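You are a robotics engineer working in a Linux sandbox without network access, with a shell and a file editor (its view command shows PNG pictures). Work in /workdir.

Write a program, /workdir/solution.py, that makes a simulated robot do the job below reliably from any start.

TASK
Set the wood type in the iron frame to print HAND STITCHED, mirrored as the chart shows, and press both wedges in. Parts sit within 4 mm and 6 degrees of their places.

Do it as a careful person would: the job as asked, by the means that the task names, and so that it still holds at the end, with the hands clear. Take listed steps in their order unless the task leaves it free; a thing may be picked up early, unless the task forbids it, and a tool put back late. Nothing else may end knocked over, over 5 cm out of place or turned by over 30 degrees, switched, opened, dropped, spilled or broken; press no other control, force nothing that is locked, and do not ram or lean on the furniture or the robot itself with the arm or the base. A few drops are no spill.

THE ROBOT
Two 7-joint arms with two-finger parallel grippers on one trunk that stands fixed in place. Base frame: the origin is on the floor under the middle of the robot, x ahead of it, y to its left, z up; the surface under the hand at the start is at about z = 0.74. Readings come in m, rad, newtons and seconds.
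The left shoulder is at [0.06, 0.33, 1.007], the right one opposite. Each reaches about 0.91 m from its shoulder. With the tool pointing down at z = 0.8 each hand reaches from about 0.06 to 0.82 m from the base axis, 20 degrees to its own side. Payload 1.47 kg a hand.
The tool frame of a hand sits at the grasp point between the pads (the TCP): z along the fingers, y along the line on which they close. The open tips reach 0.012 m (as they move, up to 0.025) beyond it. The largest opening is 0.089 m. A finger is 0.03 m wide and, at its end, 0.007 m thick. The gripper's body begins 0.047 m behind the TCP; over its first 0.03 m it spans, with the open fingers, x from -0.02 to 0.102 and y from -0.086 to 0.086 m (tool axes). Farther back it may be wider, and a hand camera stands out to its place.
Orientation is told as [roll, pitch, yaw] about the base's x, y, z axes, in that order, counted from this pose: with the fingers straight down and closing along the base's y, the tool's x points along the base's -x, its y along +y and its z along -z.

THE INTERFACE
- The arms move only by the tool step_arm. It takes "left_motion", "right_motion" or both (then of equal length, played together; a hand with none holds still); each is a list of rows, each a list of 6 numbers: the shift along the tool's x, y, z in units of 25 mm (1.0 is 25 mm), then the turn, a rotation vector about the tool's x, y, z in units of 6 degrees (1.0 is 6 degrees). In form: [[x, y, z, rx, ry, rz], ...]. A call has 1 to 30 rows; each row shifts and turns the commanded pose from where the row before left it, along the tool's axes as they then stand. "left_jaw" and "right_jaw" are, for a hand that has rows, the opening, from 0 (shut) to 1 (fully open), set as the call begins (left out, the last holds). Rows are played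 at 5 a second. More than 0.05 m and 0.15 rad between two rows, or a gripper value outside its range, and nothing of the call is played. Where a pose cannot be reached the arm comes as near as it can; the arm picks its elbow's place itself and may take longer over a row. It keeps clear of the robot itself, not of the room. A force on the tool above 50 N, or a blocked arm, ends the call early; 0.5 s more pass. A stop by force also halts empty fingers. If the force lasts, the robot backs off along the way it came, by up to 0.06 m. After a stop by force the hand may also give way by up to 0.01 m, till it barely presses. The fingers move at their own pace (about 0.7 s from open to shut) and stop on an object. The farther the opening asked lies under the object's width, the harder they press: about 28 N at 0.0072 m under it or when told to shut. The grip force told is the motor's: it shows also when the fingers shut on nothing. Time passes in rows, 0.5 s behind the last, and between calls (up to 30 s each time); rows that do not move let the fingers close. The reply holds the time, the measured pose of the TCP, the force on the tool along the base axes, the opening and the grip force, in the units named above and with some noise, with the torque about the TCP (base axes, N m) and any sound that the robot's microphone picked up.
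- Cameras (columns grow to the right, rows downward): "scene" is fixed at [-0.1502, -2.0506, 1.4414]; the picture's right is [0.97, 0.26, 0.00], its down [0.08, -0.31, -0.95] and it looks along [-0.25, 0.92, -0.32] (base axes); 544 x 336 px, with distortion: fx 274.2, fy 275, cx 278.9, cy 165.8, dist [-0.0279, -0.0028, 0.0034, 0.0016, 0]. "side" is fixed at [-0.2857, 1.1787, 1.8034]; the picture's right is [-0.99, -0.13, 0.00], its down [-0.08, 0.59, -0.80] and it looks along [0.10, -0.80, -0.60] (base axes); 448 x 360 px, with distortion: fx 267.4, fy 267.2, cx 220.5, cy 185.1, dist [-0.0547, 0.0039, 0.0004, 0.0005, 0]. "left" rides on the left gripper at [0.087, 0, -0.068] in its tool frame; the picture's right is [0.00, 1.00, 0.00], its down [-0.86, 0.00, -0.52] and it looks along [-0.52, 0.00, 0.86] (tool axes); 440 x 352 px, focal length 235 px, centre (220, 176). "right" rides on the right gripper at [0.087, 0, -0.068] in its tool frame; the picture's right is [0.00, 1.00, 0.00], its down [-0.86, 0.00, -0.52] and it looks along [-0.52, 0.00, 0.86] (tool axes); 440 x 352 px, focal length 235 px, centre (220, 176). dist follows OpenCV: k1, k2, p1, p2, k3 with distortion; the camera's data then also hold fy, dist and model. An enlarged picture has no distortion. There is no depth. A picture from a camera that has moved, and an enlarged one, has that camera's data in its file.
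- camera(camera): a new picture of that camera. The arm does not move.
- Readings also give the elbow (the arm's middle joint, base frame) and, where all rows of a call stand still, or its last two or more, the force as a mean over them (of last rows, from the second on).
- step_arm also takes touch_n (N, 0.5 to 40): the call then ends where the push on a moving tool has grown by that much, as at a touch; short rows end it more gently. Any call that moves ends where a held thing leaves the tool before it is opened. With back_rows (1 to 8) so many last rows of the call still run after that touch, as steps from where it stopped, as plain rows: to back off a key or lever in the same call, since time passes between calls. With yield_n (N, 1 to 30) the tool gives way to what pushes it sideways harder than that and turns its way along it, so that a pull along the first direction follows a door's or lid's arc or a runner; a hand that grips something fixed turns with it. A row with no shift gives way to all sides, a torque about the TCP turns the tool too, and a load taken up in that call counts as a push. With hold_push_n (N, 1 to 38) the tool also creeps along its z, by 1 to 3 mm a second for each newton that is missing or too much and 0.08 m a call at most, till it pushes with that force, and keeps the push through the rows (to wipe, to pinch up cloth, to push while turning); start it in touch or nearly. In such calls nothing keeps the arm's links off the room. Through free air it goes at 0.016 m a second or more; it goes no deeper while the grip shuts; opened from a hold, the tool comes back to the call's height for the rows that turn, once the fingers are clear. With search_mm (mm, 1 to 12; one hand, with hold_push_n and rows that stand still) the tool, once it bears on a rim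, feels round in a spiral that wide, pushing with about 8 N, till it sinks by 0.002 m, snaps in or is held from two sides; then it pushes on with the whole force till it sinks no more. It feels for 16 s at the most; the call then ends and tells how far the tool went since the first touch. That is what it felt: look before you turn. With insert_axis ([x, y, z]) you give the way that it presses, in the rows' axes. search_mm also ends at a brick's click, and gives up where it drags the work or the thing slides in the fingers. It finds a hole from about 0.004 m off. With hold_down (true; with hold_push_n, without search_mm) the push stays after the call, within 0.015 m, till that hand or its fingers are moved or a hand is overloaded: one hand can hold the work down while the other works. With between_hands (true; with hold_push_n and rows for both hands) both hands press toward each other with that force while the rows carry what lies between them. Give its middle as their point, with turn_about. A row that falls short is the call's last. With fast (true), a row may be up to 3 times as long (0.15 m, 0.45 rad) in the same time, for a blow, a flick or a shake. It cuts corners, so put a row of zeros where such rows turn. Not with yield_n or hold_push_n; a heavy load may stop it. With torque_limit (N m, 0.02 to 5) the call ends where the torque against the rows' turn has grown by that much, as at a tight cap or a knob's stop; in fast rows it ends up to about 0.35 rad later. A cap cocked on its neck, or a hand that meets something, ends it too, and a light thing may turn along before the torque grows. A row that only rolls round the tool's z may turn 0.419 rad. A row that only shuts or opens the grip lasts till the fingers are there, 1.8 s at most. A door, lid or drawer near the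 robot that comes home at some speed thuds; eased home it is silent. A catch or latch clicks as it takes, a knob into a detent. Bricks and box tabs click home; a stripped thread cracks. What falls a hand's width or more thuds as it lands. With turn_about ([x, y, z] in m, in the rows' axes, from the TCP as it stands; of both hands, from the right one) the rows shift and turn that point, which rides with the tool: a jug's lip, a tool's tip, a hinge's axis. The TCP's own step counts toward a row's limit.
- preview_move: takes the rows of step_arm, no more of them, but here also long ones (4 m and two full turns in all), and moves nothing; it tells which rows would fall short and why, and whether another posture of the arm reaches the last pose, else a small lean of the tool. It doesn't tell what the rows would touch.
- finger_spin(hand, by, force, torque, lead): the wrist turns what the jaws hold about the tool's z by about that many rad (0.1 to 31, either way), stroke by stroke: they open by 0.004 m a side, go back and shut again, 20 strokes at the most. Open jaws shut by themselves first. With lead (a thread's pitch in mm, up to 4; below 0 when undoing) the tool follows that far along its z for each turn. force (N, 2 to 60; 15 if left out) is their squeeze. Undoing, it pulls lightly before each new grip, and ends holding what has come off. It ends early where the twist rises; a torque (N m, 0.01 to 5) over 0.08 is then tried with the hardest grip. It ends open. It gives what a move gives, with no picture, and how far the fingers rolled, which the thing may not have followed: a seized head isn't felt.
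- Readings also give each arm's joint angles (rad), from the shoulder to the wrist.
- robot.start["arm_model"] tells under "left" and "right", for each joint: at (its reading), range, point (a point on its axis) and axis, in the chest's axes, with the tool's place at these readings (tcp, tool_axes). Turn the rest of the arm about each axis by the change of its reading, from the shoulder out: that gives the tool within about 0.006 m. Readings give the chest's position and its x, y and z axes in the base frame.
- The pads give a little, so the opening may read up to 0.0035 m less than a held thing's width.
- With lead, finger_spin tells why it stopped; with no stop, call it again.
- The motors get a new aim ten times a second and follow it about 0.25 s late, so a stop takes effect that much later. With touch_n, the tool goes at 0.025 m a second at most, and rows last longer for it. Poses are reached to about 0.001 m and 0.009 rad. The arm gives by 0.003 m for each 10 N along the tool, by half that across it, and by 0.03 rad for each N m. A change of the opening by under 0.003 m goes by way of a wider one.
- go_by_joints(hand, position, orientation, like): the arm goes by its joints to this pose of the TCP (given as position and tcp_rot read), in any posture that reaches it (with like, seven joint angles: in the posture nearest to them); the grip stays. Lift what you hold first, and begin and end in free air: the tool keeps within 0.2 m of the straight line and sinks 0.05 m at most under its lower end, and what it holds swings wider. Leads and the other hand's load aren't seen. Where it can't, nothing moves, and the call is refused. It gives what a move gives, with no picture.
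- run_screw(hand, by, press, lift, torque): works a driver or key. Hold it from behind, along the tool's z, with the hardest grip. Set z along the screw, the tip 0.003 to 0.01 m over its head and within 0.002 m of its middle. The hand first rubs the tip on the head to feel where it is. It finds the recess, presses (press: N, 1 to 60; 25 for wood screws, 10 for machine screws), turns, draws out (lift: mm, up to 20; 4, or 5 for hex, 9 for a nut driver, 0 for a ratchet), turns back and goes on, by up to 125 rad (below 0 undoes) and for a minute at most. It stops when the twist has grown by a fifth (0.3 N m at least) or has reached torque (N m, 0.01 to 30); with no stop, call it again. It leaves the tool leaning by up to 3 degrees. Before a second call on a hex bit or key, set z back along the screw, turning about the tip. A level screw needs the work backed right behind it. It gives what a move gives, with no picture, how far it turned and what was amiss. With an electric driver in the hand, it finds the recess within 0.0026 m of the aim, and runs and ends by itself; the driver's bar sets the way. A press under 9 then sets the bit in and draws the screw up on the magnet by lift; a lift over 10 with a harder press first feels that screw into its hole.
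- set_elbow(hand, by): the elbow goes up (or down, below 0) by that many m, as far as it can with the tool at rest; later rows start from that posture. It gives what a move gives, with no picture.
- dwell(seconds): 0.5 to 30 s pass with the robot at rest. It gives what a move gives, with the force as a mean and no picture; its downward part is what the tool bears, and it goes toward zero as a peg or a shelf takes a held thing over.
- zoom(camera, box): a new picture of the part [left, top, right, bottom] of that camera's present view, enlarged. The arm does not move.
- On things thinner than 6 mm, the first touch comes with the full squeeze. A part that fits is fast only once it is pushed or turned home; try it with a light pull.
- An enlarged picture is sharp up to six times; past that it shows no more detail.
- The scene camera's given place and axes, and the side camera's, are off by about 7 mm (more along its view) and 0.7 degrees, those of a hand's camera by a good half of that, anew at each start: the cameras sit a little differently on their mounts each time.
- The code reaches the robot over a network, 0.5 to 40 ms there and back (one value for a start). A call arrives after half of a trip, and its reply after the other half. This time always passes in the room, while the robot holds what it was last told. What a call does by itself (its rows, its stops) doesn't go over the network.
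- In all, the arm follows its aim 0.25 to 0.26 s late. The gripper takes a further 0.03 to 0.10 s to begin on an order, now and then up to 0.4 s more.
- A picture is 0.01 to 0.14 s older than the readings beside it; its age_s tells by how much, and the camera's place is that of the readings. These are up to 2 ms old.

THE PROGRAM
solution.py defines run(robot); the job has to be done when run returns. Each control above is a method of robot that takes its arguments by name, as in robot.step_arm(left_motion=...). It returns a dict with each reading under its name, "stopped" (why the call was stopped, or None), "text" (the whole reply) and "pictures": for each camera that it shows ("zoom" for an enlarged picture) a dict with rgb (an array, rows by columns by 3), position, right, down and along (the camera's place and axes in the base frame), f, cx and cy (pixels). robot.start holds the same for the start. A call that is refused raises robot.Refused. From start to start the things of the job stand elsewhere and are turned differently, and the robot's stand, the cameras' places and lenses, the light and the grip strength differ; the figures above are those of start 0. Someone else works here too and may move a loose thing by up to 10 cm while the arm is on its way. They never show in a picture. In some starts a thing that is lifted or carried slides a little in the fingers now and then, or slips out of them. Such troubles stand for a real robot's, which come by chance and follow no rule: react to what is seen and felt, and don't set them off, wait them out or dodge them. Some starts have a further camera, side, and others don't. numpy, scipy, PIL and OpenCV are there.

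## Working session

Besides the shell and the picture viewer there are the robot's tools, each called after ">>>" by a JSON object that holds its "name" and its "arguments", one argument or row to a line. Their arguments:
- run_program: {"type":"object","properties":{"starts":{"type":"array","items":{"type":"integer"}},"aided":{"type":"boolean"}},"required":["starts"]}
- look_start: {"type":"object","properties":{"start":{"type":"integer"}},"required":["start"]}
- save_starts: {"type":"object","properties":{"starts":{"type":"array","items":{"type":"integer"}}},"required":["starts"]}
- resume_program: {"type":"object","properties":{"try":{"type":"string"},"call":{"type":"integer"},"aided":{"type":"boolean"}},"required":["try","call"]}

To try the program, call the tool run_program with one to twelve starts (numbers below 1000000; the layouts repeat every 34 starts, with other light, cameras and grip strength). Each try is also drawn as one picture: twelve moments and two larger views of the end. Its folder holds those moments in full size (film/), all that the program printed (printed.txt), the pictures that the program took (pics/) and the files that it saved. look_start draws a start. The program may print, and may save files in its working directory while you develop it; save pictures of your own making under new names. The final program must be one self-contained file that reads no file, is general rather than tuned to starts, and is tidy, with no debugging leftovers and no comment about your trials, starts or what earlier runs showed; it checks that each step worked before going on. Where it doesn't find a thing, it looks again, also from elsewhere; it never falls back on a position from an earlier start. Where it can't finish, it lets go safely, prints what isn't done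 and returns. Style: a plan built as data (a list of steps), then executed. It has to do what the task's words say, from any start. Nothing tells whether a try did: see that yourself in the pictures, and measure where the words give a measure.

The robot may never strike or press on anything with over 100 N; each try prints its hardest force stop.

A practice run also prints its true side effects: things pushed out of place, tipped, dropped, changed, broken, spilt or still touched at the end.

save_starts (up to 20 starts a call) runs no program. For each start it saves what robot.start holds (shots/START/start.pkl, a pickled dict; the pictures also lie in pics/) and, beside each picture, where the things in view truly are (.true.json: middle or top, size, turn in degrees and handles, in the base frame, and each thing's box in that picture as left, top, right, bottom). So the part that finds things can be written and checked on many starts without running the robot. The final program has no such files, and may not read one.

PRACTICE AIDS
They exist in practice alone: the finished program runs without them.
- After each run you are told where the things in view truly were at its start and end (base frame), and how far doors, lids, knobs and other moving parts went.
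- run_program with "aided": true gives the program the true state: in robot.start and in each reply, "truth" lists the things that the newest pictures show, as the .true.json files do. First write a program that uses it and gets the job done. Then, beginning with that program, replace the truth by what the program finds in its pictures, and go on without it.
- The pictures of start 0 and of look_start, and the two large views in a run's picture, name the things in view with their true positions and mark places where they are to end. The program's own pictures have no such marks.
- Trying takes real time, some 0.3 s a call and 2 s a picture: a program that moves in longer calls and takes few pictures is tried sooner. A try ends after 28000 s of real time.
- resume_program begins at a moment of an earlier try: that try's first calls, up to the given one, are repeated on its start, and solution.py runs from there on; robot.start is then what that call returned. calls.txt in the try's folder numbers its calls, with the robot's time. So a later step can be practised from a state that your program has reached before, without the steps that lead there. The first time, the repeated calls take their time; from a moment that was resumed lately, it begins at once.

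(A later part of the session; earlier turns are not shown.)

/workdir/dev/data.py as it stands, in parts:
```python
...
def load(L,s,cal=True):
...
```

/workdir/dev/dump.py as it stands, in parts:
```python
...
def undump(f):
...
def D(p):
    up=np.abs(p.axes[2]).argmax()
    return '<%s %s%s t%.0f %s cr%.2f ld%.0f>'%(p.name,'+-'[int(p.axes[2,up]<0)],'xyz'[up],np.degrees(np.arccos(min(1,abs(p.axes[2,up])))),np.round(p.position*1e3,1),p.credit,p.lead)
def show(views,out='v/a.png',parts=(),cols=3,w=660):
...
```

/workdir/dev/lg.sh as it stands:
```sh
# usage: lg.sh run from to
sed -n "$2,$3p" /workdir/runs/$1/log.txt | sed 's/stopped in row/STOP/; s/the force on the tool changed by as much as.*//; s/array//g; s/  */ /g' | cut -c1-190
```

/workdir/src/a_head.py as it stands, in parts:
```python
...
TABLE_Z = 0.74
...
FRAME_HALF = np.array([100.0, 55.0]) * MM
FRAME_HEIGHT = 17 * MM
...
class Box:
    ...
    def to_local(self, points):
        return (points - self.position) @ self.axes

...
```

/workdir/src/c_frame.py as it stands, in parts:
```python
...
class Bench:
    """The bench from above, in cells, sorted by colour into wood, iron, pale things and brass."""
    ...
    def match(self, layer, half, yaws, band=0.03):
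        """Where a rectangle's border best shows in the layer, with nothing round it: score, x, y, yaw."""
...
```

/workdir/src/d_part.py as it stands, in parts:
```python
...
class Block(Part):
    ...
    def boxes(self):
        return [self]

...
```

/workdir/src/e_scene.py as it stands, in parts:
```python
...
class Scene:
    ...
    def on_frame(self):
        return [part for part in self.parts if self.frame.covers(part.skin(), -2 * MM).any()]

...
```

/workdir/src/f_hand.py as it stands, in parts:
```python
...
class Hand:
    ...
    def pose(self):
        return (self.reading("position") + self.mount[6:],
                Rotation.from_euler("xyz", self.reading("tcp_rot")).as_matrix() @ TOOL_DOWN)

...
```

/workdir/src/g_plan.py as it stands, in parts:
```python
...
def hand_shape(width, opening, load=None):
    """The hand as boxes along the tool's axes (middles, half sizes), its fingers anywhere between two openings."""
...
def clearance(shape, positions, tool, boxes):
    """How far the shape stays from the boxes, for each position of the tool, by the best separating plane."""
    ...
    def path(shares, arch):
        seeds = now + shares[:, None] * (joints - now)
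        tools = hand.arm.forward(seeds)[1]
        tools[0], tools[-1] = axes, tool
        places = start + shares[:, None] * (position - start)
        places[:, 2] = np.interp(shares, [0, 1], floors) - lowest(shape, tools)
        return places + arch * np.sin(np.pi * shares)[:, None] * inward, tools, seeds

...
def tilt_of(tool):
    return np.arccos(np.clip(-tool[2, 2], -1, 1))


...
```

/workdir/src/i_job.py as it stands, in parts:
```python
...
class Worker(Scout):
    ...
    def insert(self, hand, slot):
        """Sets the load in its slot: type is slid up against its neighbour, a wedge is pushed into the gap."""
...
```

```bash
cd /workdir && grep -n "SETBACK\|STEP FAILED\|REFUSED" runs/014_start*/log.txt | cut -c1-170; sh dev/lg.sh 014_start3 30 75
```

```text
runs/014_start0/log.txt:75: 234.2 #331      SETBACK the right hand did not get through: there is no free way
runs/014_start0/log.txt:79: 234.2 #333      SETBACK the right hand did not get through: there is no free way
runs/014_start0/log.txt:83: 234.2 #335      SETBACK the right hand did not get through: there is no free way
runs/014_start0/log.txt:87: 234.2 #337      SETBACK the right hand did not get through: there is no free way
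runs/014_start0/log.txt:91: 234.2 #339      SETBACK the right hand did not get through: there is no free way
runs/014_start0/log.txt:95: 234.2 #341      SETBACK the right hand did not get through: there is no free way
runs/014_start0/log.txt:99: 234.2 #343      SETBACK the right hand did not get through: there is no free way
runs/014_start0/log.txt:131:    if _setbacks[0] > _MAX_SETBACKS or _now() > 1500 or os.path.exists('/workdir/STOP'): raise RuntimeError('dev abort')
runs/014_start3/log.txt:77: 238.6 #337      SETBACK the fingers did not close on A
runs/014_start3/log.txt:203: 713.5 #664  STEP FAILED
runs/014_start3/log.txt:207: 767.4 #863    SETBACK the frame is not seen clearly
runs/014_start3/log.txt:491:1273.6 #1420        SETBACK E (place 7 from the right in the front row) does not go in
runs/014_start7/log.txt:366: 759.0 #707  STEP FAILED
runs/014_start7/log.txt:502:1088.0 #1133        SETBACK E does not rest as it was put
runs/014_start7/log.txt:612:1286.4 #1318      SETBACK I met something on its way down
runs/014_start7/log.txt:676:1497.5 #1465        SETBACK the right hand did not get through: there is no free way
runs/014_start7/log.txt:680:1497.5 #1465        SETBACK the right hand did not get through: there is no free way
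runs/014_start7/log.txt:684:1497.5 #1465        SETBACK the right hand did not get through: there is no free way
runs/014_start7/log.txt:688:1497.5 #1465        SETBACK the right hand did not get through: there is no free way
runs/014_start7/log.txt:690:1497.5 #1465  STEP FAILED
runs/014_start7/log.txt:728:    if _setbacks[0] > _MAX_SETBACKS or _now() > 1500 or os.path.exists('/workdir/STOP'): raise RuntimeError('dev abort')
runs/014_start9/log.txt:101: 273.5 #358        SETBACK N (place 3 from the right in the back row) does not go in
runs/014_start9/log.txt:167: 397.3 #453      SETBACK the fingers did not close on sprig
runs/014_start9/log.txt:179: 425.1 #474      SETBACK the load slipped out
runs/014_start9/log.txt:360: 748.4 #746        SETBACK C (place 5 from the right in the front row) does not go in
runs/014_start9/log.txt:436: 863.8 #843        SETBACK E (place 7 from the right in the front row) does not go in
runs/014_start9/log.txt:538:1076.6 #988      SETBACK the left hand did not get through: there is no free way
runs/014_start9/log.txt:542:1076.6 #990      SETBACK the left hand did not get through: there is no free way
runs/014_start9/log.txt:574:    if _setbacks[0] > _MAX_SETBACKS or _now() > 1500 or os.path.exists('/workdir/STOP'): raise RuntimeError('dev abort')
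 143.1 #266 STEP clear the frame
 143.1 #266 transfer <I +z t0 [514.7 -59. 769.3] yaw-106 cr1.04 ld33> {right c4.2 w12 tiltB0 stage [510. 25. 752.]}
 153.1 #272 confirm True <I +z t0 [514.9 -59. 769.3] yaw-106 cr1.23 ld45> moved [ 0.2 0. -0. ] 0.0 deg local [-13.2 48.2 12.3]
 158.5 #275 picked True opening 11.5 F [ 0.1 -0.1 -0.2]
 163.6 #279 held None
 163.6 #279 dumped d03_held.pkl
 163.6 #279 lower right {right c4.2 w12 tiltB0 stage [510. 25. 752.]}
 168.7 #281 move 9 {'touch_n': 3.5} [ 0.8 131.2 -4.6] F [ 0.5 -0.3 1. ] STOP 9 (right hand): 
 168.7 #281 release right <I +z t0 [510. 25. 751.5] yaw0 cr1.04 ld33>
 171.7 #285 confirm True <I +z t0 [509. 25.4 751.5] yaw-0 cr1.09 ld45> moved [-0.8 0.4 -0. ] 0.3 deg local 
 171.7 #285 transfer <wedge +y t17 [ 569.7 -127.7 762.8] yaw-73 cr0.69 ld0> {right c9.4 w16 tiltB15 stage [ 525. -395. 773.]}
 175.7 #288 confirm True <wedge +y t17 [ 569.7 -127.3 762.8] yaw-73 cr0.82 ld0> moved [ 0. 0.3 -0. ] 0.2 deg local [ 24.7 -30.8 5.8]
 180.9 #291 picked True opening 16.1 F [0.3 0.7 0.7]
 185.8 #295 held ('shift', '[-0. -0.7 -0.2]', 'turn', ([-0. , 3.18, -0. ]), 'cr 0.79')
 185.8 #295 lower right {right c9.4 w16 tiltB15 stage [ 525. -395. 773.]}
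 190.6 #297 move 8 {'touch_n': 3.5} [ -77.7 -281.4 16.6] F [ 0.6 -1.3 0.8] STOP 8 (right hand): 
 190.6 #297 release right <wedge +z t0 [ 525. -395. 773.] yaw0 cr0.69 ld0>
 193.6 #301 confirm True <wedge +z t0 [ 526.7 -395.9 773. ] yaw-0 cr0.87 ld0> moved [-0.1 -1.3 0. ] 0.4 deg local 
 193.6 #301 STEP set H (place 1 from the right in the back row)
 193.6 #301 plan <H +z t0 [666.1 122.7 768.2] yaw-61 cr1.02 ld27> m1.2 {left c4.1 w21 tiltB0 FINAL [599. -64. 758.]} cpu 0.5
 193.6 #301 plan <H +z t0 [706.3 76.1 751.9] yaw-131 cr1.02 ld37> m1.2 {left c4.9 w21 tiltB0 FINAL [599. -64. 758.]} cpu 0.2
 193.6 #301 transfer <H +z t0 [666.1 122.7 768.2] yaw-61 cr1.02 ld27> {left c4.1 w21 tiltB0 FINAL [599. -64. 758.]} H (place 1 from the right in the back row)
 203.6 #307 confirm True <H +z t0 [666. 123. 768.2] yaw-61 cr1.19 ld64> moved [-0.1 0.3 -0. ] 0.5 deg local 
 209.3 #310 picked True opening 20.9 F [-1.2 1.1 -0.4]
 213.7 #314 held ('shift', '[ 0. -0.7 0.3]', 'turn', ([ 0. , 1.21, -0. ]), 'cr 1.23')
 213.7 #314 frame [ 0.01 -0.02 0.01] share 0.97
 213.7 #314 insert left H (place 1 from the right in the back row)
 213.7 #314 enter left H (place 1 from the right in the back row) 0.0030
 216.8 #315 move 11 {'touch_n': 5} [67.6 23.9 14. ] F [-0.5 0.1 -0.4] 
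 216.8 #317 held ('shift', '[ 0. 0.1 -0.4]', 'turn', ([ 0. , 0.25, -0. ]), 'cr 1.19')
 216.8 #317 frame [-0.14 -0.01 0.07] share 1.00
 218.5 #318 move 8 {'touch_n': 4} [66.2 23.4 11.9] F [-0.3 0. 0.1] STOP 4 (left hand): 
 219.4 #319 move 2 {'touch_n': 5} [64.7 24.4 12.8] F [-0.5 0.2 0.6] 
 219.4 #321 held ('shift', '[ 0. -0.5 0.3]', 'turn', ([ 0. , -0.12, -0. ]), 'cr 1.19')
 219.4 #321 frame [ 0.12 -0.04 -0.07] share 1.00
 220.6 #322 move 2 {'touch_n': 5} [65.2 23. 15.6] F [-0.7 0.5 0.8] 
 221.5 #323 move 2 {'touch_n': 5} [64.2 24.5 13.5] F [-0.7 0. -0.1] 
 222.4 #324 move 2 {'touch_n': 5} [65.3 23.5 13.8] F [-0.7 -0.1 0. ] 
 224.4 #325 move 7 {'touch_n': 4} [64.2 24.2 2. ] F [ 0.8 -0.1 -0.8] 
 225.9 #326 move 5 {'touch_n': 3} [67. 25. 2.1] F [-0.3 -0.2 0.5] 
 225.9 #326 release left <H +z t0 [599.1 -64.4 758.5] yaw13 cr1.19 ld1044>
 228.9 #330 frame [0.25 0.02 0.13] share 0.93
 228.9 #330 confirm True <H +z t0 [598.8 -63.3 758.5] yaw13 cr1.09 ld67> moved [0.3 0.1 0. ] 0.5 deg local [67.4 25. 1.5]
 228.9 #330 STEP set A (place 2 from the right in the back row)
 228.9 #330 plan <A +z t0 [507. 249.5 768.5] yaw-84 cr1.07 ld89> m1.2 {left c4.8 w24 tiltB0 FINAL [579. -69. 758.]} cpu 0.5
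 228.9 #330 transfer <A +z t0 [507. 249.5 768.5] yaw-84 cr1.07 ld89> {left c4.8 w24 tiltB0 FINAL [579. -69. 758.]} A (place 2 from the right in the back row)
```

```bash
cd /workdir && ls shots/3/pics; python - <<'E'
import json
d=json.load(open('/workdir/shots/3/pics/000_left.true.json')) if __import__('os').path.exists('/workdir/shots/3/pics/000_left.true.json') else None
print(json.dumps(d)[:1800])
E
sed -n 1,12p runs/014_start3/calls.txt | cut -c1-220; cat dev/p1.py | head -60
```

```text
000_left.json
000_left.png
000_left.true.json
000_right.json
000_right.png
000_right.true.json
000_scene.json
000_scene.png
000_scene.true.json
000_side.json
000_side.png
000_side.true.json
{"time_s": 0.0, "things": [{"name": "iron type frame", "centre": [0.539, -0.104, 0.748], "size": [0.2, 0.11, 0.017], "yaw": 13.0, "tilt": 0, "foot_top_z": [0.74, 0.757], "box": [51, 27, 188, 186]}, {"name": "letter h block", "centre": [0.666, 0.122, 0.768], "size": [0.021, 0.024, 0.023], "yaw": -61.0, "tilt": 0, "foot_top_z": [0.756, 0.779], "box": [270, 187, 290, 211]}, {"name": "letter a block", "centre": [0.507, 0.249, 0.768], "size": [0.02, 0.024, 0.023], "yaw": -85.0, "tilt": 0, "foot_top_z": [0.756, 0.779], "box": [380, 87, 412, 112]}, {"name": "letter n block", "centre": [0.716, -0.384, 0.752], "size": [0.02, 0.024, 0.023], "yaw": 18.0, "tilt": 0, "foot_top_z": [0.74, 0.763], "box": [0, 207, 7, 219]}, {"name": "letter d block", "centre": [0.436, 0.295, 0.768], "size": [0.019, 0.024, 0.023], "yaw": -113.0, "tilt": 0, "foot_top_z": [0.756, 0.779]}, {"name": "sprig block", "centre": [0.429, -0.191, 0.752], "size": [0.058, 0.024, 0.023], "yaw": 120.0, "tilt": 90, "foot_top_z": [0.74, 0.764], "box": [3, 0, 66, 51]}, {"name": "letter s block", "centre": [0.668, -0.181, 0.752], "size": [0.017,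 0.024, 0.023], "yaw": 45.0, "tilt": 0, "foot_top_z": [0.74, 0.763], "box": [88, 183, 109, 205]}, {"name": "letter t block", "centre": [0.427, -0.041, 0.749], "size": [0.018, 0.024, 0.023], "yaw": -77.0, "tilt": 90, "foot_top_z": [0.74, 0.757], "box": [149, 8, 179, 39]}, {"name": "letter i block", "centre": [0.515, -0.06, 0.769], "size": [0.012, 0.024, 0.023], "yaw": -106.0, "tilt": 0, "foot_top_z": [0.757, 0.78], "box": [148, 93, 163, 117]}, {"name": "letter t block", "centre": [0.505, -0.298, 0.768], "size": [0.018, 0.024, 0.023], "yaw": 14.0, "tilt": 0, "foot_top_z": [0.756, 0.779]}, {"name": "letter c block", "centre": [0.616, 0.027, 0.752], "size": [0.018, 0.024, 0.023], "yaw"
1 3.0 s go_by_joints
2 3.7 s step_arm
3 7.9 s go_by_joints
4 8.6 s step_arm
5 10.3 s go_by_joints
6 11.0 s step_arm
7 11.1 s camera
8 11.1 s zoom
9 11.1 s zoom
10 11.1 s zoom
11 11.1 s zoom
12 11.2 s zoom
import pickle
def run(robot):
    np.set_printoptions(precision=2,suppress=True,linewidth=170)
    log=open('log.txt','w')
    def P(*a): print(*a,file=log,flush=True)
    H={n:Hand(robot,n) for n in('left','right')}
    truth={}
    def note(r):
        for t in r.get('truth',[]): truth[(t['name'],tuple(np.round(t['centre'],2)))]=t
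    note(robot.start)
    def ik(h,p,R):
        for sw in (0,-.5,.5):
            q,room=h.arm.solve(np.array(p)[None],R[None],sw)
            if room[0]>0.1: return q[0]
    def go(h,p,R):
        q=ik(h,p,R)
        if q is None: P('no ik',h.name,p); return False
        h.swing(np.array(p),R,q); h.rest(); return True
    def look_pose(target,dist,az,el):
        R=spin(Z,az)@spin(Y,CAMERA_LEAN-el)@TOOL_DOWN
        return np.array(target)-R@CAMERA_AXES[:,2]*dist-R@CAMERA_AT,R
    park=lambda h: go(h,np.array([0.36,h.arm.side*0.48,1.02]),spin(Z,np.pi)@TOOL_DOWN)
    fr=[t for t in truth.values() if 'frame' in t['name']][0]; F=Frame(*fr['centre'][:2],np.radians(fr['yaw']))
    park(H['right']); views=[]
    for h in H.values():
        sg=h.arm.side
        go(h,*look_pose([.55,sg*.3,1.1],0,np.pi,0)); note(robot.camera(camera=h.name))
        for az,el,d in [(1.2,.5,.2),(2.2,.2,.22),(3.14,.6,.24),(4.5,.55,.18)]:
            if go(h,*look_pose(F.position,d,sg*az,el)): views.append(h.wide_view(2)); note(robot.camera(camera=h.name))
        if sg>0: park(h)
    F,share=fit_frame(F,views,np.array([12,12,8,5,3,2,1.2,1.2])*MM,[h.mount for h in H.values()])
    P(F.values,share,[h.mount*1e3 for h in H.values()])
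    cur=H['right']; n=[0]; used=[]
    def snap(h,pt,span,name):
        v=h.close_view(pt,span); n[0]+=1
        pickle.dump(dict(rgb=v.rgb,f=v.f,centre=v.centre,position=v.position,axes=v.axes,tool=h.pose,opening=h.opening,frame=F.values),open(f'{n[0]:02d}_{name}.pkl','wb'))
        cv2.imwrite(f'{n[0]:02d}_{name}.png',v.rgb[:,:,::-1])
    W=dict(H=21,A=20,N=20,D=19,sprig=58,wedge=16,S=17,T=18,I=12,C=18,E=16)
    for row in ROWS:
      edge=CHANNEL_HALF[0]
      for nm in FORME[row]:
        key={'sprig':'sprig block','wedge':'brass wedge'}.get(nm,f'letter {nm.lower()} block')
        t=[t for t in truth.values() if t['name']==key and all(np.linalg.norm(np.array(t['centre'])-u)>.01 for u in used)][0]
        c=np.array(t['centre']); used.append(c); Ro=spin(Z,np.radians(t['yaw'])); w=W[nm]*MM; ht=t['size'][2]
        c[2]=t['foot_top_z'][0]+ht/2
        h=H['left'] if c[1]>0 else H['right']
        if h is not cur: park(cur); cur=h
        goal=F.to_base([edge-w/2,ROW_Y[row],-CHANNEL_DEPTH+ht/2])
        tipz=(12.5*MM-ht/2)
        off=np.array([min(0,w/2-16*MM),0,tipz+finger_reach(.024)])
        for a in (0,np.pi):
            G=spin(Z,a)@TOOL_DOWN
            if all(ik(h,p+R@off+dz*Z,R@G) is not None for p,R in((c,Ro),(goal,F.axes)) for dz in(0,.09)): break
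        else: P('no grasp',nm); return
        p,R=c+Ro@off,Ro@G
        go(h,p+.09*Z,R); h.glide(p+.03*Z,R,opening=.034); s=h.glide(p,R,pace=.006,touch_n=6)
        P(nm,h.name,'a',a,'at pick',s,(h.pose[0]-p)*1e3); h.rest(3,0.0); P('  grip',h.opening,h.reading('gripper_force'),h.reading('wrist_force'))
        h.glide(p+.09*Z,R); snap(h,h.pose[0]-Ro@off,.06,nm+'_held')
        p,R=goal+F.axes@off,F.axes@G; gap=0 if nm=='wedge' else 3*MM; p=p-F.axes[:,0]*gap
        go(h,p+.09*Z,R); h.glide(p+.018*Z,R); P('  hover',F.axes.T@(h.pose[0]-p)*1e3,turn_between(R,h.pose[1])*1e3)
```

```bash
cd /workdir && sh dev/lg.sh 014_start3 75 90; echo; sh dev/lg.sh 014_start3 200 212; echo; sh dev/lg.sh 014_start9 163 190; grep -n "push_down\|height\|snap\|pop" runs/014_start[379]/log.txt | sed 's/  */ /g' | cut -c1-210
```

```text
 228.9 #330 transfer <A +z t0 [507. 249.5 768.5] yaw-84 cr1.07 ld89> {left c4.8 w24 tiltB0 FINAL [579. -69. 758.]} A (place 2 from the right in the back row)
 231.8 #333 confirm True <A +z t0 [506.9 249.1 768.5] yaw-85 cr1.17 ld109> moved [-0.1 -0.5 -0. ] 0.2 deg local 
 238.6 #337 SETBACK the fingers did not close on A
 238.6 #337 dumped d04_setback.pkl
 238.6 #337 explore [506.9 249.1 768.5] 0.0350
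 251.2 #350 stock cpu 0.4 0 puzzles CDDEHHIKLNRSTTsww
 251.2 #350 dumped d05_stock.pkl
 251.2 #350 seek
 251.2 #350 explore [ 557.5 -145. 762. ] 0.0350
 271.9 #365 frame [-0.24 0.07 -0.11] share 0.93
 271.9 #365 stock cpu 1.7 11 puzzles CDDEHHIKLNRSTTsww
 271.9 #365 dumped d06_stock.pkl
 271.9 #365 seek
 271.9 #365 explore [ 545. -147.5 762. ] 0.0350
 292.4 #378 frame [ 0.05 0.13 -0.04] share 0.95
 292.4 #378 stock cpu 1.8 11 puzzles CDDEHHIKLNRSTTsww

 713.5 #664 stock cpu 0.4 0 puzzles CDDEHHIKLNRSTTsww
 713.5 #664 <T +x t0 [426.5 -40.9 749. ] yaw20 cr1.04 ld93>
 713.5 #664 dumped d29_stock.pkl
 713.5 #664 STEP FAILED
 713.5 #664 STEP look over the bench
 713.5 #664 survey
 767.4 #863 frame [ 0.06 -10.81 -3.51] share 0.04
 767.4 #863 SETBACK the frame is not seen clearly
 767.4 #863 dumped d30_setback.pkl
 767.4 #863 survey
 853.1 #1110 frame [-1.91 -2.49 1.05] share 0.91
 853.1 #1110 stock cpu 15.4 35 puzzles ACDDEHHIKLNRSTTsww
 853.1 #1110 <C +z t0 [616.1 27.7 752.4] yaw-165 cr0.89 ld66>

 380.1 #443 STEP set sprig (place 5 from the right in the back row)
 380.1 #443 plan <sprig +z t0 [544.3 137.7 752.2] yaw-165 cr1.02 ld456> m1.2 {left c5.4 w24 tiltB0 FINAL [625. 51. 758.]} cpu 0.6
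 380.1 #443 transfer <sprig +z t0 [544.3 137.7 752.2] yaw-165 cr1.02 ld456> {left c5.4 w24 tiltB0 FINAL [625. 51. 758.]} sprig (place 5 from the right in the back row)
 390.4 #449 confirm True <sprig +z t0 [544.4 137.7 752.2] yaw-164 cr1.21 ld323> moved [ 0.1 -0. -0. ] 0.4 deg local 
 397.3 #453 SETBACK the fingers did not close on sprig
 397.3 #453 dumped d05_setback.pkl
 397.3 #453 explore [544.4 137.7 752.2] 0.0350
 409.8 #466 frame [-0.06 -0.26 0.09] share 0.82
 409.8 #466 stock cpu 0.8 0 puzzles ACDDEHHIKLNRSTTsww
 409.8 #466 <sprig +z t0 [544.3 137.6 752.1] yaw-164 cr1.20 ld390>
 409.8 #466 dumped d06_stock.pkl
 409.8 #466 plan <sprig +z t0 [544.3 137.6 752.1] yaw-164 cr1.20 ld390> m1.2 {left c6.4 w24 tiltB0 FINAL [625. 51. 758.]} cpu 0.6
 409.8 #466 transfer <sprig +z t0 [544.3 137.6 752.1] yaw-164 cr1.20 ld390> {left c6.4 w24 tiltB0 FINAL [625. 51. 758.]} sprig (place 5 from the right in the back row)
 414.8 #469 confirm True <sprig +z t0 [544.1 137.3 752.1] yaw-164 cr1.25 ld323> moved [-0.1 -0.3 -0. ] 0.1 deg local 
 420.6 #472 picked True opening 24.2 F [-0.3 0.4 -0.1]
 425.1 #474 move 11 {} [-37.5 16.3 59.5] F [-0.1 0. 0.7] STOP 11 (left hand): the held thing left the tool; the commanded 
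 425.1 #474 SETBACK the load slipped out
 425.1 #474 dumped d07_setback.pkl
 425.1 #474 explore [617.2 57.8 850.8] 0.1250
 441.4 #518 frame [-0.14 0.17 -0.12] share 0.87
 441.4 #518 stock cpu 1.8 10 puzzles ACDDEHHIKLNRSTTsww
 441.4 #518 <D +z t0 [690.2 50.3 752.3] yaw-66 cr1.09 ld70>
 441.4 #518 <T +z t0 [687.4 10.4 752.2] yaw178 cr1.13 ld84>
 441.4 #518 <H +z t0 [620.6 -46.9 758.9] yaw-92 cr1.05 ld61>
 441.4 #518 <A +z t0 [622.3 -25.9 759. ] yaw-92 cr1.06 ld110>
 441.4 #518 <N +z t0 [623.2 -5.9 759. ] yaw-92 cr1.00 ld67>
 441.4 #518 <D +z t0 [623.8 12.5 759. ] yaw-92 cr1.05 ld63>
 441.4 #518 <sprig +y t0 [593.4 68.4 769.6] yaw138 cr1.14 ld358>
runs/014_start3/log.txt:565:1408.5 #1526 move 7 {'touch_n': 9} [-70. 24.2 8.1] F [-2.4 -0.6 1.9] stopped in row 4 (right hand): the force on the tool changed by as much as heard: snap
runs/014_start3/log.txt:570:1411.5 #1530 push_down <wedge +z t0 [465.1 -95.3 764. ] yaw13 cr0.66 ld0> 12
runs/014_start3/log.txt:572:1419.1 #1534 height 0.27 snaps [0, 1]
runs/014_start3/log.txt:587:1438.9 #1550 move 6 {'touch_n': 9} [-69.6 -24.2 7.7] F [-3. -0.6 1. ] stopped in row 5 (right hand): the force on the tool changed by as much as heard: snap
runs/014_start3/log.txt:592:1441.9 #1554 push_down <wedge +z t0 [ 475.6 -142.4 764. ] yaw-168 cr0.77 ld0> 12
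runs/014_start3/log.txt:594:1449.6 #1558 height 0.17 snaps [0, 2]
runs/014_start7/log.txt:310: 569.1 #584 move 8 {'touch_n': 9} [-68.2 23.8 8.9] F [-0.7 -0.6 1.6] stopped in row 7 (left hand): the force on the tool changed by as much as w heard: snap
runs/014_start7/log.txt:315: 572.1 #588 push_down <wedge +z t0 [628.9 100.5 764. ] yaw-90 cr0.77 ld0> 12
runs/014_start7/log.txt:317: 581.0 #592 height 1.32 snaps [1, 0]
runs/014_start7/log.txt:318: 581.0 #592 push_down <wedge +z t0 [628.9 100.5 764. ] yaw-90 cr0.77 ld0> 25
runs/014_start7/log.txt:319: 589.3 #596 height 1.12 snaps [1, 0]
runs/014_start7/log.txt:325: 604.9 #609 push_down <wedge +z t0 [628.7 100. 764.6] yaw-90 cr0.65 ld0> 12
runs/014_start7/log.txt:326: 612.9 #613 height 1.12 snaps [1, 0]
runs/014_start7/log.txt:327: 612.9 #613 push_down <wedge +z t0 [628.7 100. 764.6] yaw-90 cr0.65 ld0> 25
runs/014_start7/log.txt:328: 621.4 #618 height 1.32 snaps [1, 0]
runs/014_start7/log.txt:334: 640.1 #632 push_down <wedge +z t0 [629.2 100.2 764.3] yaw-90 cr0.71 ld0> 12
runs/014_start7/log.txt:335: 647.9 #636 height 1.32 snaps [1, 0]
runs/014_start7/log.txt:336: 647.9 #636 push_down <wedge +z t0 [629.2 100.2 764.3] yaw-90 cr0.71 ld0> 25
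runs/014_start7/log.txt:337: 656.5 #641 height 1.12 snaps [1, 0]
runs/014_start7/log.txt:343: 672.4 #654 push_down <wedge +z t0 [629. 100.2 764.4] yaw-89 cr0.67 ld0> 12
runs/014_start7/log.txt:344: 680.3 #658 height 1.12 snaps [1, 0]
runs/014_start7/log.txt:345: 680.3 #658 push_down <wedge +z t0 [629. 100.2 764.4] yaw-89 cr0.67 ld0> 25
runs/014_start7/log.txt:346: 689.0 #663 height 1.32 snaps [1, 0]
runs/014_start7/log.txt:352: 708.9 #677 push_down <wedge +z t0 [629.4 100. 764.5] yaw-90 cr0.66 ld0> 12
runs/014_start7/log.txt:354: 717.2 #681 height 1.42 snaps [1, 0]
runs/014_start7/log.txt:355: 717.2 #681 push_down <wedge +z t0 [629.4 100. 764.5] yaw-90 cr0.66 ld0> 25
runs/014_start7/log.txt:356: 725.0 #685 height 1.22 snaps [1, 0]
runs/014_start7/log.txt:362: 741.8 #698 push_down <wedge +z t0 [629.1 100.3 764.4] yaw-90 cr0.72 ld0> 12
runs/014_start7/log.txt:363: 750.2 #702 height 1.12 snaps [1, 0]
runs/014_start7/log.txt:364: 750.2 #702 push_down <wedge +z t0 [629.1 100.3 764.4] yaw-90 cr0.72 ld0> 25
runs/014_start7/log.txt:365: 759.0 #707 height 1.32 snaps [1, 0]
runs/014_start7/log.txt:423: 906.7 #986 push_down <wedge +z t0 [628.4 100.4 764.8] yaw-90 cr0.64 ld0> 12
runs/014_start7/log.txt:424: 916.1 #990 height 0.12 snaps [1, 0]
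runs/014_start7/log.txt:443: 952.0 #1013 push_down <wedge +z t0 [581.1 99. 764. ] yaw91 cr0.64 ld0> 12
runs/014_start7/log.txt:444: 958.4 #1016 move 10 {'touch_n': 12} [581.8 101.2 805.3] F [-2.2 -0.4 5.8] heard: snap
runs/014_start7/log.txt:445: 959.7 #1017 height -0.01 snaps [1, 1]
runs/014_start7/log.txt:469: 994.4 #1071 move 3 {} [580.9 110.5 786. ] F [0. 0.3 0.1] heard: pop
runs/014_start7/log.txt:560:1182.3 #1210 push_down <wedge +z t0 [581.6 97.9 764. ] yaw-89 cr0.75 ld0> 12
runs/014_start7/log.txt:561:1190.6 #1214 height 0.02 snaps [1, 1]
runs/014_start9/log.txt:519:1007.2 #949 push_down <wedge +z t0 [626.8 92.7 764. ] yaw-92 cr0.69 ld0> 12
runs/014_start9/log.txt:520:1015.2 #953 height 1.00 snaps [0, 0]
runs/014_start9/log.txt:521:1015.2 #953 push_down <wedge +z t0 [626.8 92.7 764. ] yaw-92 cr0.69 ld0> 25
runs/014_start9/log.txt:522:1023.7 #957 move 13 {'touch_n': 25} [627.4 92.5 805.7] F [-9.1 6.5 18.2] heard: snap
runs/014_start9/log.txt:523:1024.8 #958 height 0.40 snaps [1, 0]
```

```bash
cd /workdir && cat > /tmp/a.py <<'E'
import sys; sys.path.insert(0,'/workdir/dev')
from dump import *
for f in ('d01_stock','d30_setback','d31_stock'):
    job,sc,views=undump(f'runs/014_start3/{f}.pkl')
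    print(f,len(views),sc.frame.values,[t.position for t in sc.trays],sc.chart and (sc.chart.position,sc.chart.axes[:,0]),[h.mount*1e3 for h in job.hands],[h.wood for h in job.hands])
    if len(views)>10:
        b=Bench(views[:16],TABLE_Z+FRAME_HEIGHT)
        for band in (0.06,0.02,0.012): print(band,b.match(b.iron,FRAME_HALF,range(0,180,4),band=band))
        print([v.wood for v in views[:16]])
        cv2.imwrite(f'v/{f}.png',np.clip(np.dstack([b.iron,b.pale,b.brass])*255,0,255).astype(np.uint8)[::-1,::-1])
cv2.imwrite('v/a.png',np.vstack([cv2.imread('v/d01_stock.png'),cv2.imread('v/d31_stock.png')]))
E
python /tmp/a.py
```

```text
d01_stock 24 [ 0.54 -0.1   0.23] [array([ 0.54, -0.36,  0.75]), array([0.54, 0.22, 0.75])] (array([ 0.91, -0.  ,  0.83]), array([0.47, 0.  , 0.88])) [array([-2.55, -0.18,  3.34, -0.04,  1.6 , -3.28, -0.73, -0.53,  0.55]), array([ 2.58,  0.75,  9.09, -1.3 ,  3.08, -6.35,  0.75,  0.5 ,  0.49])] [array([5.01, 4.71, 4.39], dtype=float32), array([5.08, 4.81, 4.49], dtype=float32)]
0.06 (np.float32(0.84145623), np.float64(0.5400000000000003), np.float64(-0.1050000000000123), np.float64(0.20943951023931956))
0.02 (np.float32(0.784265), np.float64(0.5400000000000003), np.float64(-0.1050000000000123), np.float64(0.20943951023931956))
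0.012 (np.float32(0.77284014), np.float64(0.5400000000000003), np.float64(-0.1050000000000123), np.float64(0.20943951023931956))
[array([4.94, 4.66, 4.42], dtype=float32), array([4.95, 4.66, 4.37], dtype=float32), array([4.96, 4.65, 4.33], dtype=float32), array([4.98, 4.66, 4.34], dtype=float32), array([5.05, 4.75, 4.36], dtype=float32), array([5.1 , 4.8 , 4.48], dtype=float32), array([5.08, 4.79, 4.47], dtype=float32), array([5.09, 4.8 , 4.49], dtype=float32), array([5.11, 4.85, 4.56], dtype=float32), array([5.19, 4.93, 4.63], dtype=float32), array([5.14, 4.87, 4.55], dtype=float32), array([5.09, 4.81, 4.49], dtype=float32), array([5.08, 4.81, 4.5 ], dtype=float32), array([5.08, 4.8 , 4.49], dtype=float32), array([4.94, 4.65, 4.33], dtype=float32), array([5.02, 4.74, 4.44], dtype=float32)]
d30_setback 5 [ 0.54 -0.1   0.23] [array([ 0.54, -0.36,  0.75]), array([0.54, 0.22, 0.75])] (array([ 0.9 , -0.  ,  0.83]), array([0.47, 0.  , 0.88])) [array([ 0.  , -0.  ,  0.1 , -0.35,  0.23,  0.  ,  0.  , -0.  , -0.02]), array([0., 0., 0., 0., 0., 0., 0., 0., 0.])] [array([5.01, 4.71, 4.39], dtype=float32), array([5.08, 4.81, 4.49], dtype=float32)]
d31_stock 24 [ 0.54 -0.1   0.23] [array([0.54, 0.22, 0.75]), array([ 0.54, -0.36,  0.75])] (array([ 0.91, -0.  ,  0.83]), array([0.47, 0.  , 0.88])) [array([-2.51, -0.12,  3.21, -0.04,  1.08, -2.81, -0.62, -0.44,  0.56]), array([ 2.81,  1.21,  8.4 , -0.36,  1.68, -5.69,  0.66,  0.4 , -0.03])] [array([5.01, 4.71, 4.39], dtype=float32), array([5.08, 4.81, 4.49], dtype=float32)]
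0.06 (np.float32(0.80626553), np.float64(0.5400000000000003), np.float64(-0.1050000000000123), np.float64(0.20943951023931956))
0.02 (np.float32(0.7405498), np.float64(0.5400000000000003), np.float64(-0.1050000000000123), np.float64(0.20943951023931956))
0.012 (np.float32(0.7475055), np.float64(0.5400000000000003), np.float64(-0.1050000000000123), np.float64(0.20943951023931956))
[array([5.01, 4.71, 4.39], dtype=float32), array([5.01, 4.71, 4.39], dtype=float32), array([5.01, 4.71, 4.39], dtype=float32), array([5.01, 4.71, 4.39], dtype=float32), array([5.01, 4.71, 4.39], dtype=float32), array([5.01, 4.71, 4.39], dtype=float32), array([5.01, 4.71, 4.39], dtype=float32), array([5.01, 4.71, 4.39], dtype=float32), array([5.08, 4.81, 4.49], dtype=float32), array([5.08, 4.81, 4.49], dtype=float32), array([5.08, 4.81, 4.49], dtype=float32), array([5.08, 4.81, 4.49], dtype=float32), array([5.08, 4.81, 4.49], dtype=float32), array([5.08, 4.81, 4.49], dtype=float32), array([5.08, 4.81, 4.49], dtype=float32), array([5.08, 4.81, 4.49], dtype=float32)]
```

View /workdir/v/a.png

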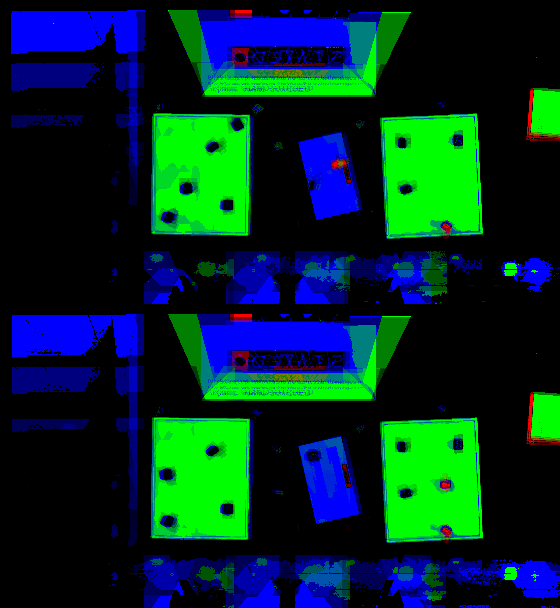

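```bash
cd /workdir && sh dev/lg.sh 014_start3 452 492; cat > /tmp/a.py <<'E'
import sys; sys.path.insert(0,'/workdir/dev')
from dump import *
job,sc,views=undump(f'runs/014_start3/d31_stock.pkl')
b=Bench(views[:16],TABLE_Z+FRAME_HEIGHT)
l=b.iron.copy(); l[np.linalg.norm(b.cells[...,:2]-sc.frame.position[:2],axis=-1)<.13]=0
for band in (0.06,0.02): print(band,b.match(l,FRAME_HALF,range(0,180,4),band=band))
job,sc,views=undump(f'runs/014_start3/d35_setback.pkl')
h=job.hands[0]; print(D(h.held),h.load.position*1e3,h.load.axes,h.grip.width, np.degrees(tilt_of(h.pose[1])))
print('tcp local',sc.frame.to_local(h.pose[0])*1e3, sc.frame.axes.T@h.pose[1])
sh=hand_shape(h.grip.width,h.grip.width)
for p in sc.on_frame(): print(D(p),sc.frame.to_local(p.position)*1e3,clearance(sh,h.pose[0][None],h.pose[1],p.boxes())*1e3)
print(clearance(sh,h.pose[0][None],h.pose[1],sc.frame.boxes())*1e3)
show(views[-3:],parts=[h.held],w=560)
E
python /tmp/a.py
```

```text
1234.1 #1383 move 3 {'touch_n': 5} [-17.8 -24.5 13.1] F [0.5 0.5 0.3] 
1236.0 #1384 move 7 {'touch_n': 4} [-16.7 -23.5 4.3] F [ 1. -3. 0.7] 
1237.5 #1385 move 5 {'touch_n': 3} [-15.1 -23.4 1.3] F [-1.8 -1.9 0.2] 
1237.5 #1385 release left <H +z t0 [ 529.9 -129.8 758.5] yaw13 cr0.80 ld1000>
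1240.6 #1389 frame [0.34 0.12 0.15] share 1.00
1240.6 #1389 confirm True <H +z t0 [ 529.8 -129.2 758.5] yaw14 cr1.00 ld24> moved [0.7 0. 0. ] 0.7 deg local [-14.4 -23.5 1.5]
1240.6 #1389 STEP set E (place 7 from the right in the front row)
1240.6 #1389 plan <E +z t0 [611.1 185. 768.3] yaw-143 cr0.97 ld49> m1.2 {left c5.3 w24 tiltB0 FINAL [ 512. -134. 758.]} cpu 0.6
1240.6 #1389 transfer <E +z t0 [611.1 185. 768.3] yaw-143 cr0.97 ld49> {left c5.3 w24 tiltB0 FINAL [ 512. -134. 758.]} E (place 7 from the right in the front row)
1243.5 #1392 confirm True <E +z t0 [610.8 184.4 768.3] yaw-142 cr1.07 ld51> moved [-0.2 -0.6 -0. ] 0.4 deg local 
1249.1 #1395 picked True opening 23.9 F [ 0.4 -1. 1.3]
1256.9 #1399 held None
1256.9 #1399 dumped d32_held.pkl
1256.9 #1399 frame [0.71 0.13 0.07] share 0.99
1256.9 #1399 insert left E (place 7 from the right in the front row)
1256.9 #1399 enter left E (place 7 from the right in the front row) 0.0034
1260.1 #1400 move 11 {'touch_n': 5} [-36.8 -25. 13.5] F [ 1. 0.2 -0.4] 
1260.1 #1402 held ('shift', '[ 0. 0.4 -2.7]', 'turn', ([-0. , -0.93, 0. ]), 'cr 0.56')
1260.1 #1402 frame [-0.04 0.05 -0.06] share 0.89
1261.4 #1403 move 2 {'touch_n': 5} [-34.8 -23.2 14.5] F [-0.6 -0.4 1.8] 
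1262.3 #1404 move 2 {'touch_n': 5} [-36.8 -23.2 14.8] F [-0.1 -0.6 1.7] 
1263.2 #1405 move 2 {'touch_n': 5} [-36.8 -24.1 14.7] F [-1.2 0.7 3.6] 
1264.3 #1406 move 8 {'touch_n': 4} [-36.6 -24.6 14.7] F [0.7 0.5 0.3] STOP 3 (left hand): 
1265.2 #1407 move 2 {'touch_n': 5} [-35.8 -24.1 14.6] F [-0.6 -0.3 2.2] 
1265.2 #1409 held None
1265.2 #1409 dumped d33_held.pkl
1265.2 #1409 frame [-0.01 -0.08 0.01] share 0.95
1266.8 #1410 move 8 {'touch_n': 4} [-35.4 -23.5 14.6] F [0. 0. 1.] STOP 3 (left hand): 
1267.8 #1411 move 2 {'touch_n': 5} [-36.8 -24.4 14.8] F [ 0.7 -0.1 0.3] 
1267.8 #1413 held ('shift', '[-0. 0.2 0.1]', 'turn', ([-0. , -0.24, 0. ]), 'cr 0.52')
1267.8 #1413 frame [-0.37 -0.19 -0.06] share 0.95
1269.4 #1414 move 8 {'touch_n': 4} [-36.3 -24.4 14.7] F [0. 0.6 0. ] STOP 3 (left hand): 
1270.3 #1415 move 2 {'touch_n': 5} [-35.2 -23.3 14.8] F [-0.4 0.5 1.3] 
1270.3 #1417 held None
1270.3 #1417 dumped d34_held.pkl
1270.3 #1417 frame [-0.08 0.01 -0. ] share 0.98
1271.6 #1418 move 2 {'touch_n': 5} [-36. -24.4 14.6] F [0. 0.9 2.8] 
1272.5 #1419 move 2 {'touch_n': 5} [-36. -24.4 14.6] F [0.3 0.5 4.5] 
1273.6 #1420 move 8 {'touch_n': 4} [-36. -24.6 14.6] F [-0.3 -1. 0.4] STOP 3 (left hand): 
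1273.6 #1420 SETBACK E (place 7 from the right in the front row) does not go in
1273.6 #1420 dumped d35_setback.pkl
0.06 (np.float32(0.79013914), np.float64(0.9025000000000005), np.float64(0.5899999999999729), np.float64(1.6057029118347832))
0.02 (np.float32(0.6683461), np.float64(0.9000000000000006), np.float64(0.5874999999999729), np.float64(1.6057029118347832))
<E +z t0 [ 509.2 -135.1  771.6] cr0.52 ld1001> [-8.57 -0.76 26.19] [[-1.   -0.    0.02]
 [-0.    1.   -0.  ]
 [-0.02 -0.   -1.  ]] 0.024 1.215425240079812
tcp local [-44.06 -23.75  40.96] [[-1.   -0.   -0.02]
 [-0.    1.   -0.  ]
 [ 0.02 -0.   -1.  ]]
<H +z t0 [599.1 -64.3 759.2] cr1.05 ld62> [67.47 24.31  2.22] [84.58]
<A +z t0 [579.1 -69.1 758.5] cr0.95 ld108> [46.9  24.14  1.5 ] [66.43]
<N +z t0 [559.3 -73.2 758.5] cr0.95 ld25> [26.67 24.54  1.5 ] [44.68]
<D +z t0 [539.8 -78.7 758.5] cr1.07 ld47> [ 6.41 23.59  1.5 ] [26.76]
<sprig +z t0 [503.3 -86.2 758.5] cr1.00 ld294> [-30.84  24.42   1.5 ] [17.22]
<S +z t0 [ 611.6 -111.5  758.5] cr1.13 ld47> [ 69.11 -24.45   1.5 ] [88.23]
<T +z t0 [ 594.7 -114.5  758.5] cr1.09 ld81> [ 51.96 -23.59   1.5 ] [72.83]
<I +z t0 [ 580.4 -117.7  758.5] cr0.96 ld26> [ 37.28 -23.57   1.5 ] [61.07]
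<T +z t0 [ 566.9 -121.5  758.5] cr0.99 ld78> [ 23.3 -24.2   1.5] [42.13]
<C +z t0 [ 549.5 -124.9  758.5] cr1.12 ld50> [  5.58 -23.64   1.5 ] [26.06]
<H +z t0 [ 530.  -129.3  758.5] cr1.00 ld24> [-14.41 -23.53   1.5 ] [4.57]
[15.29]
```

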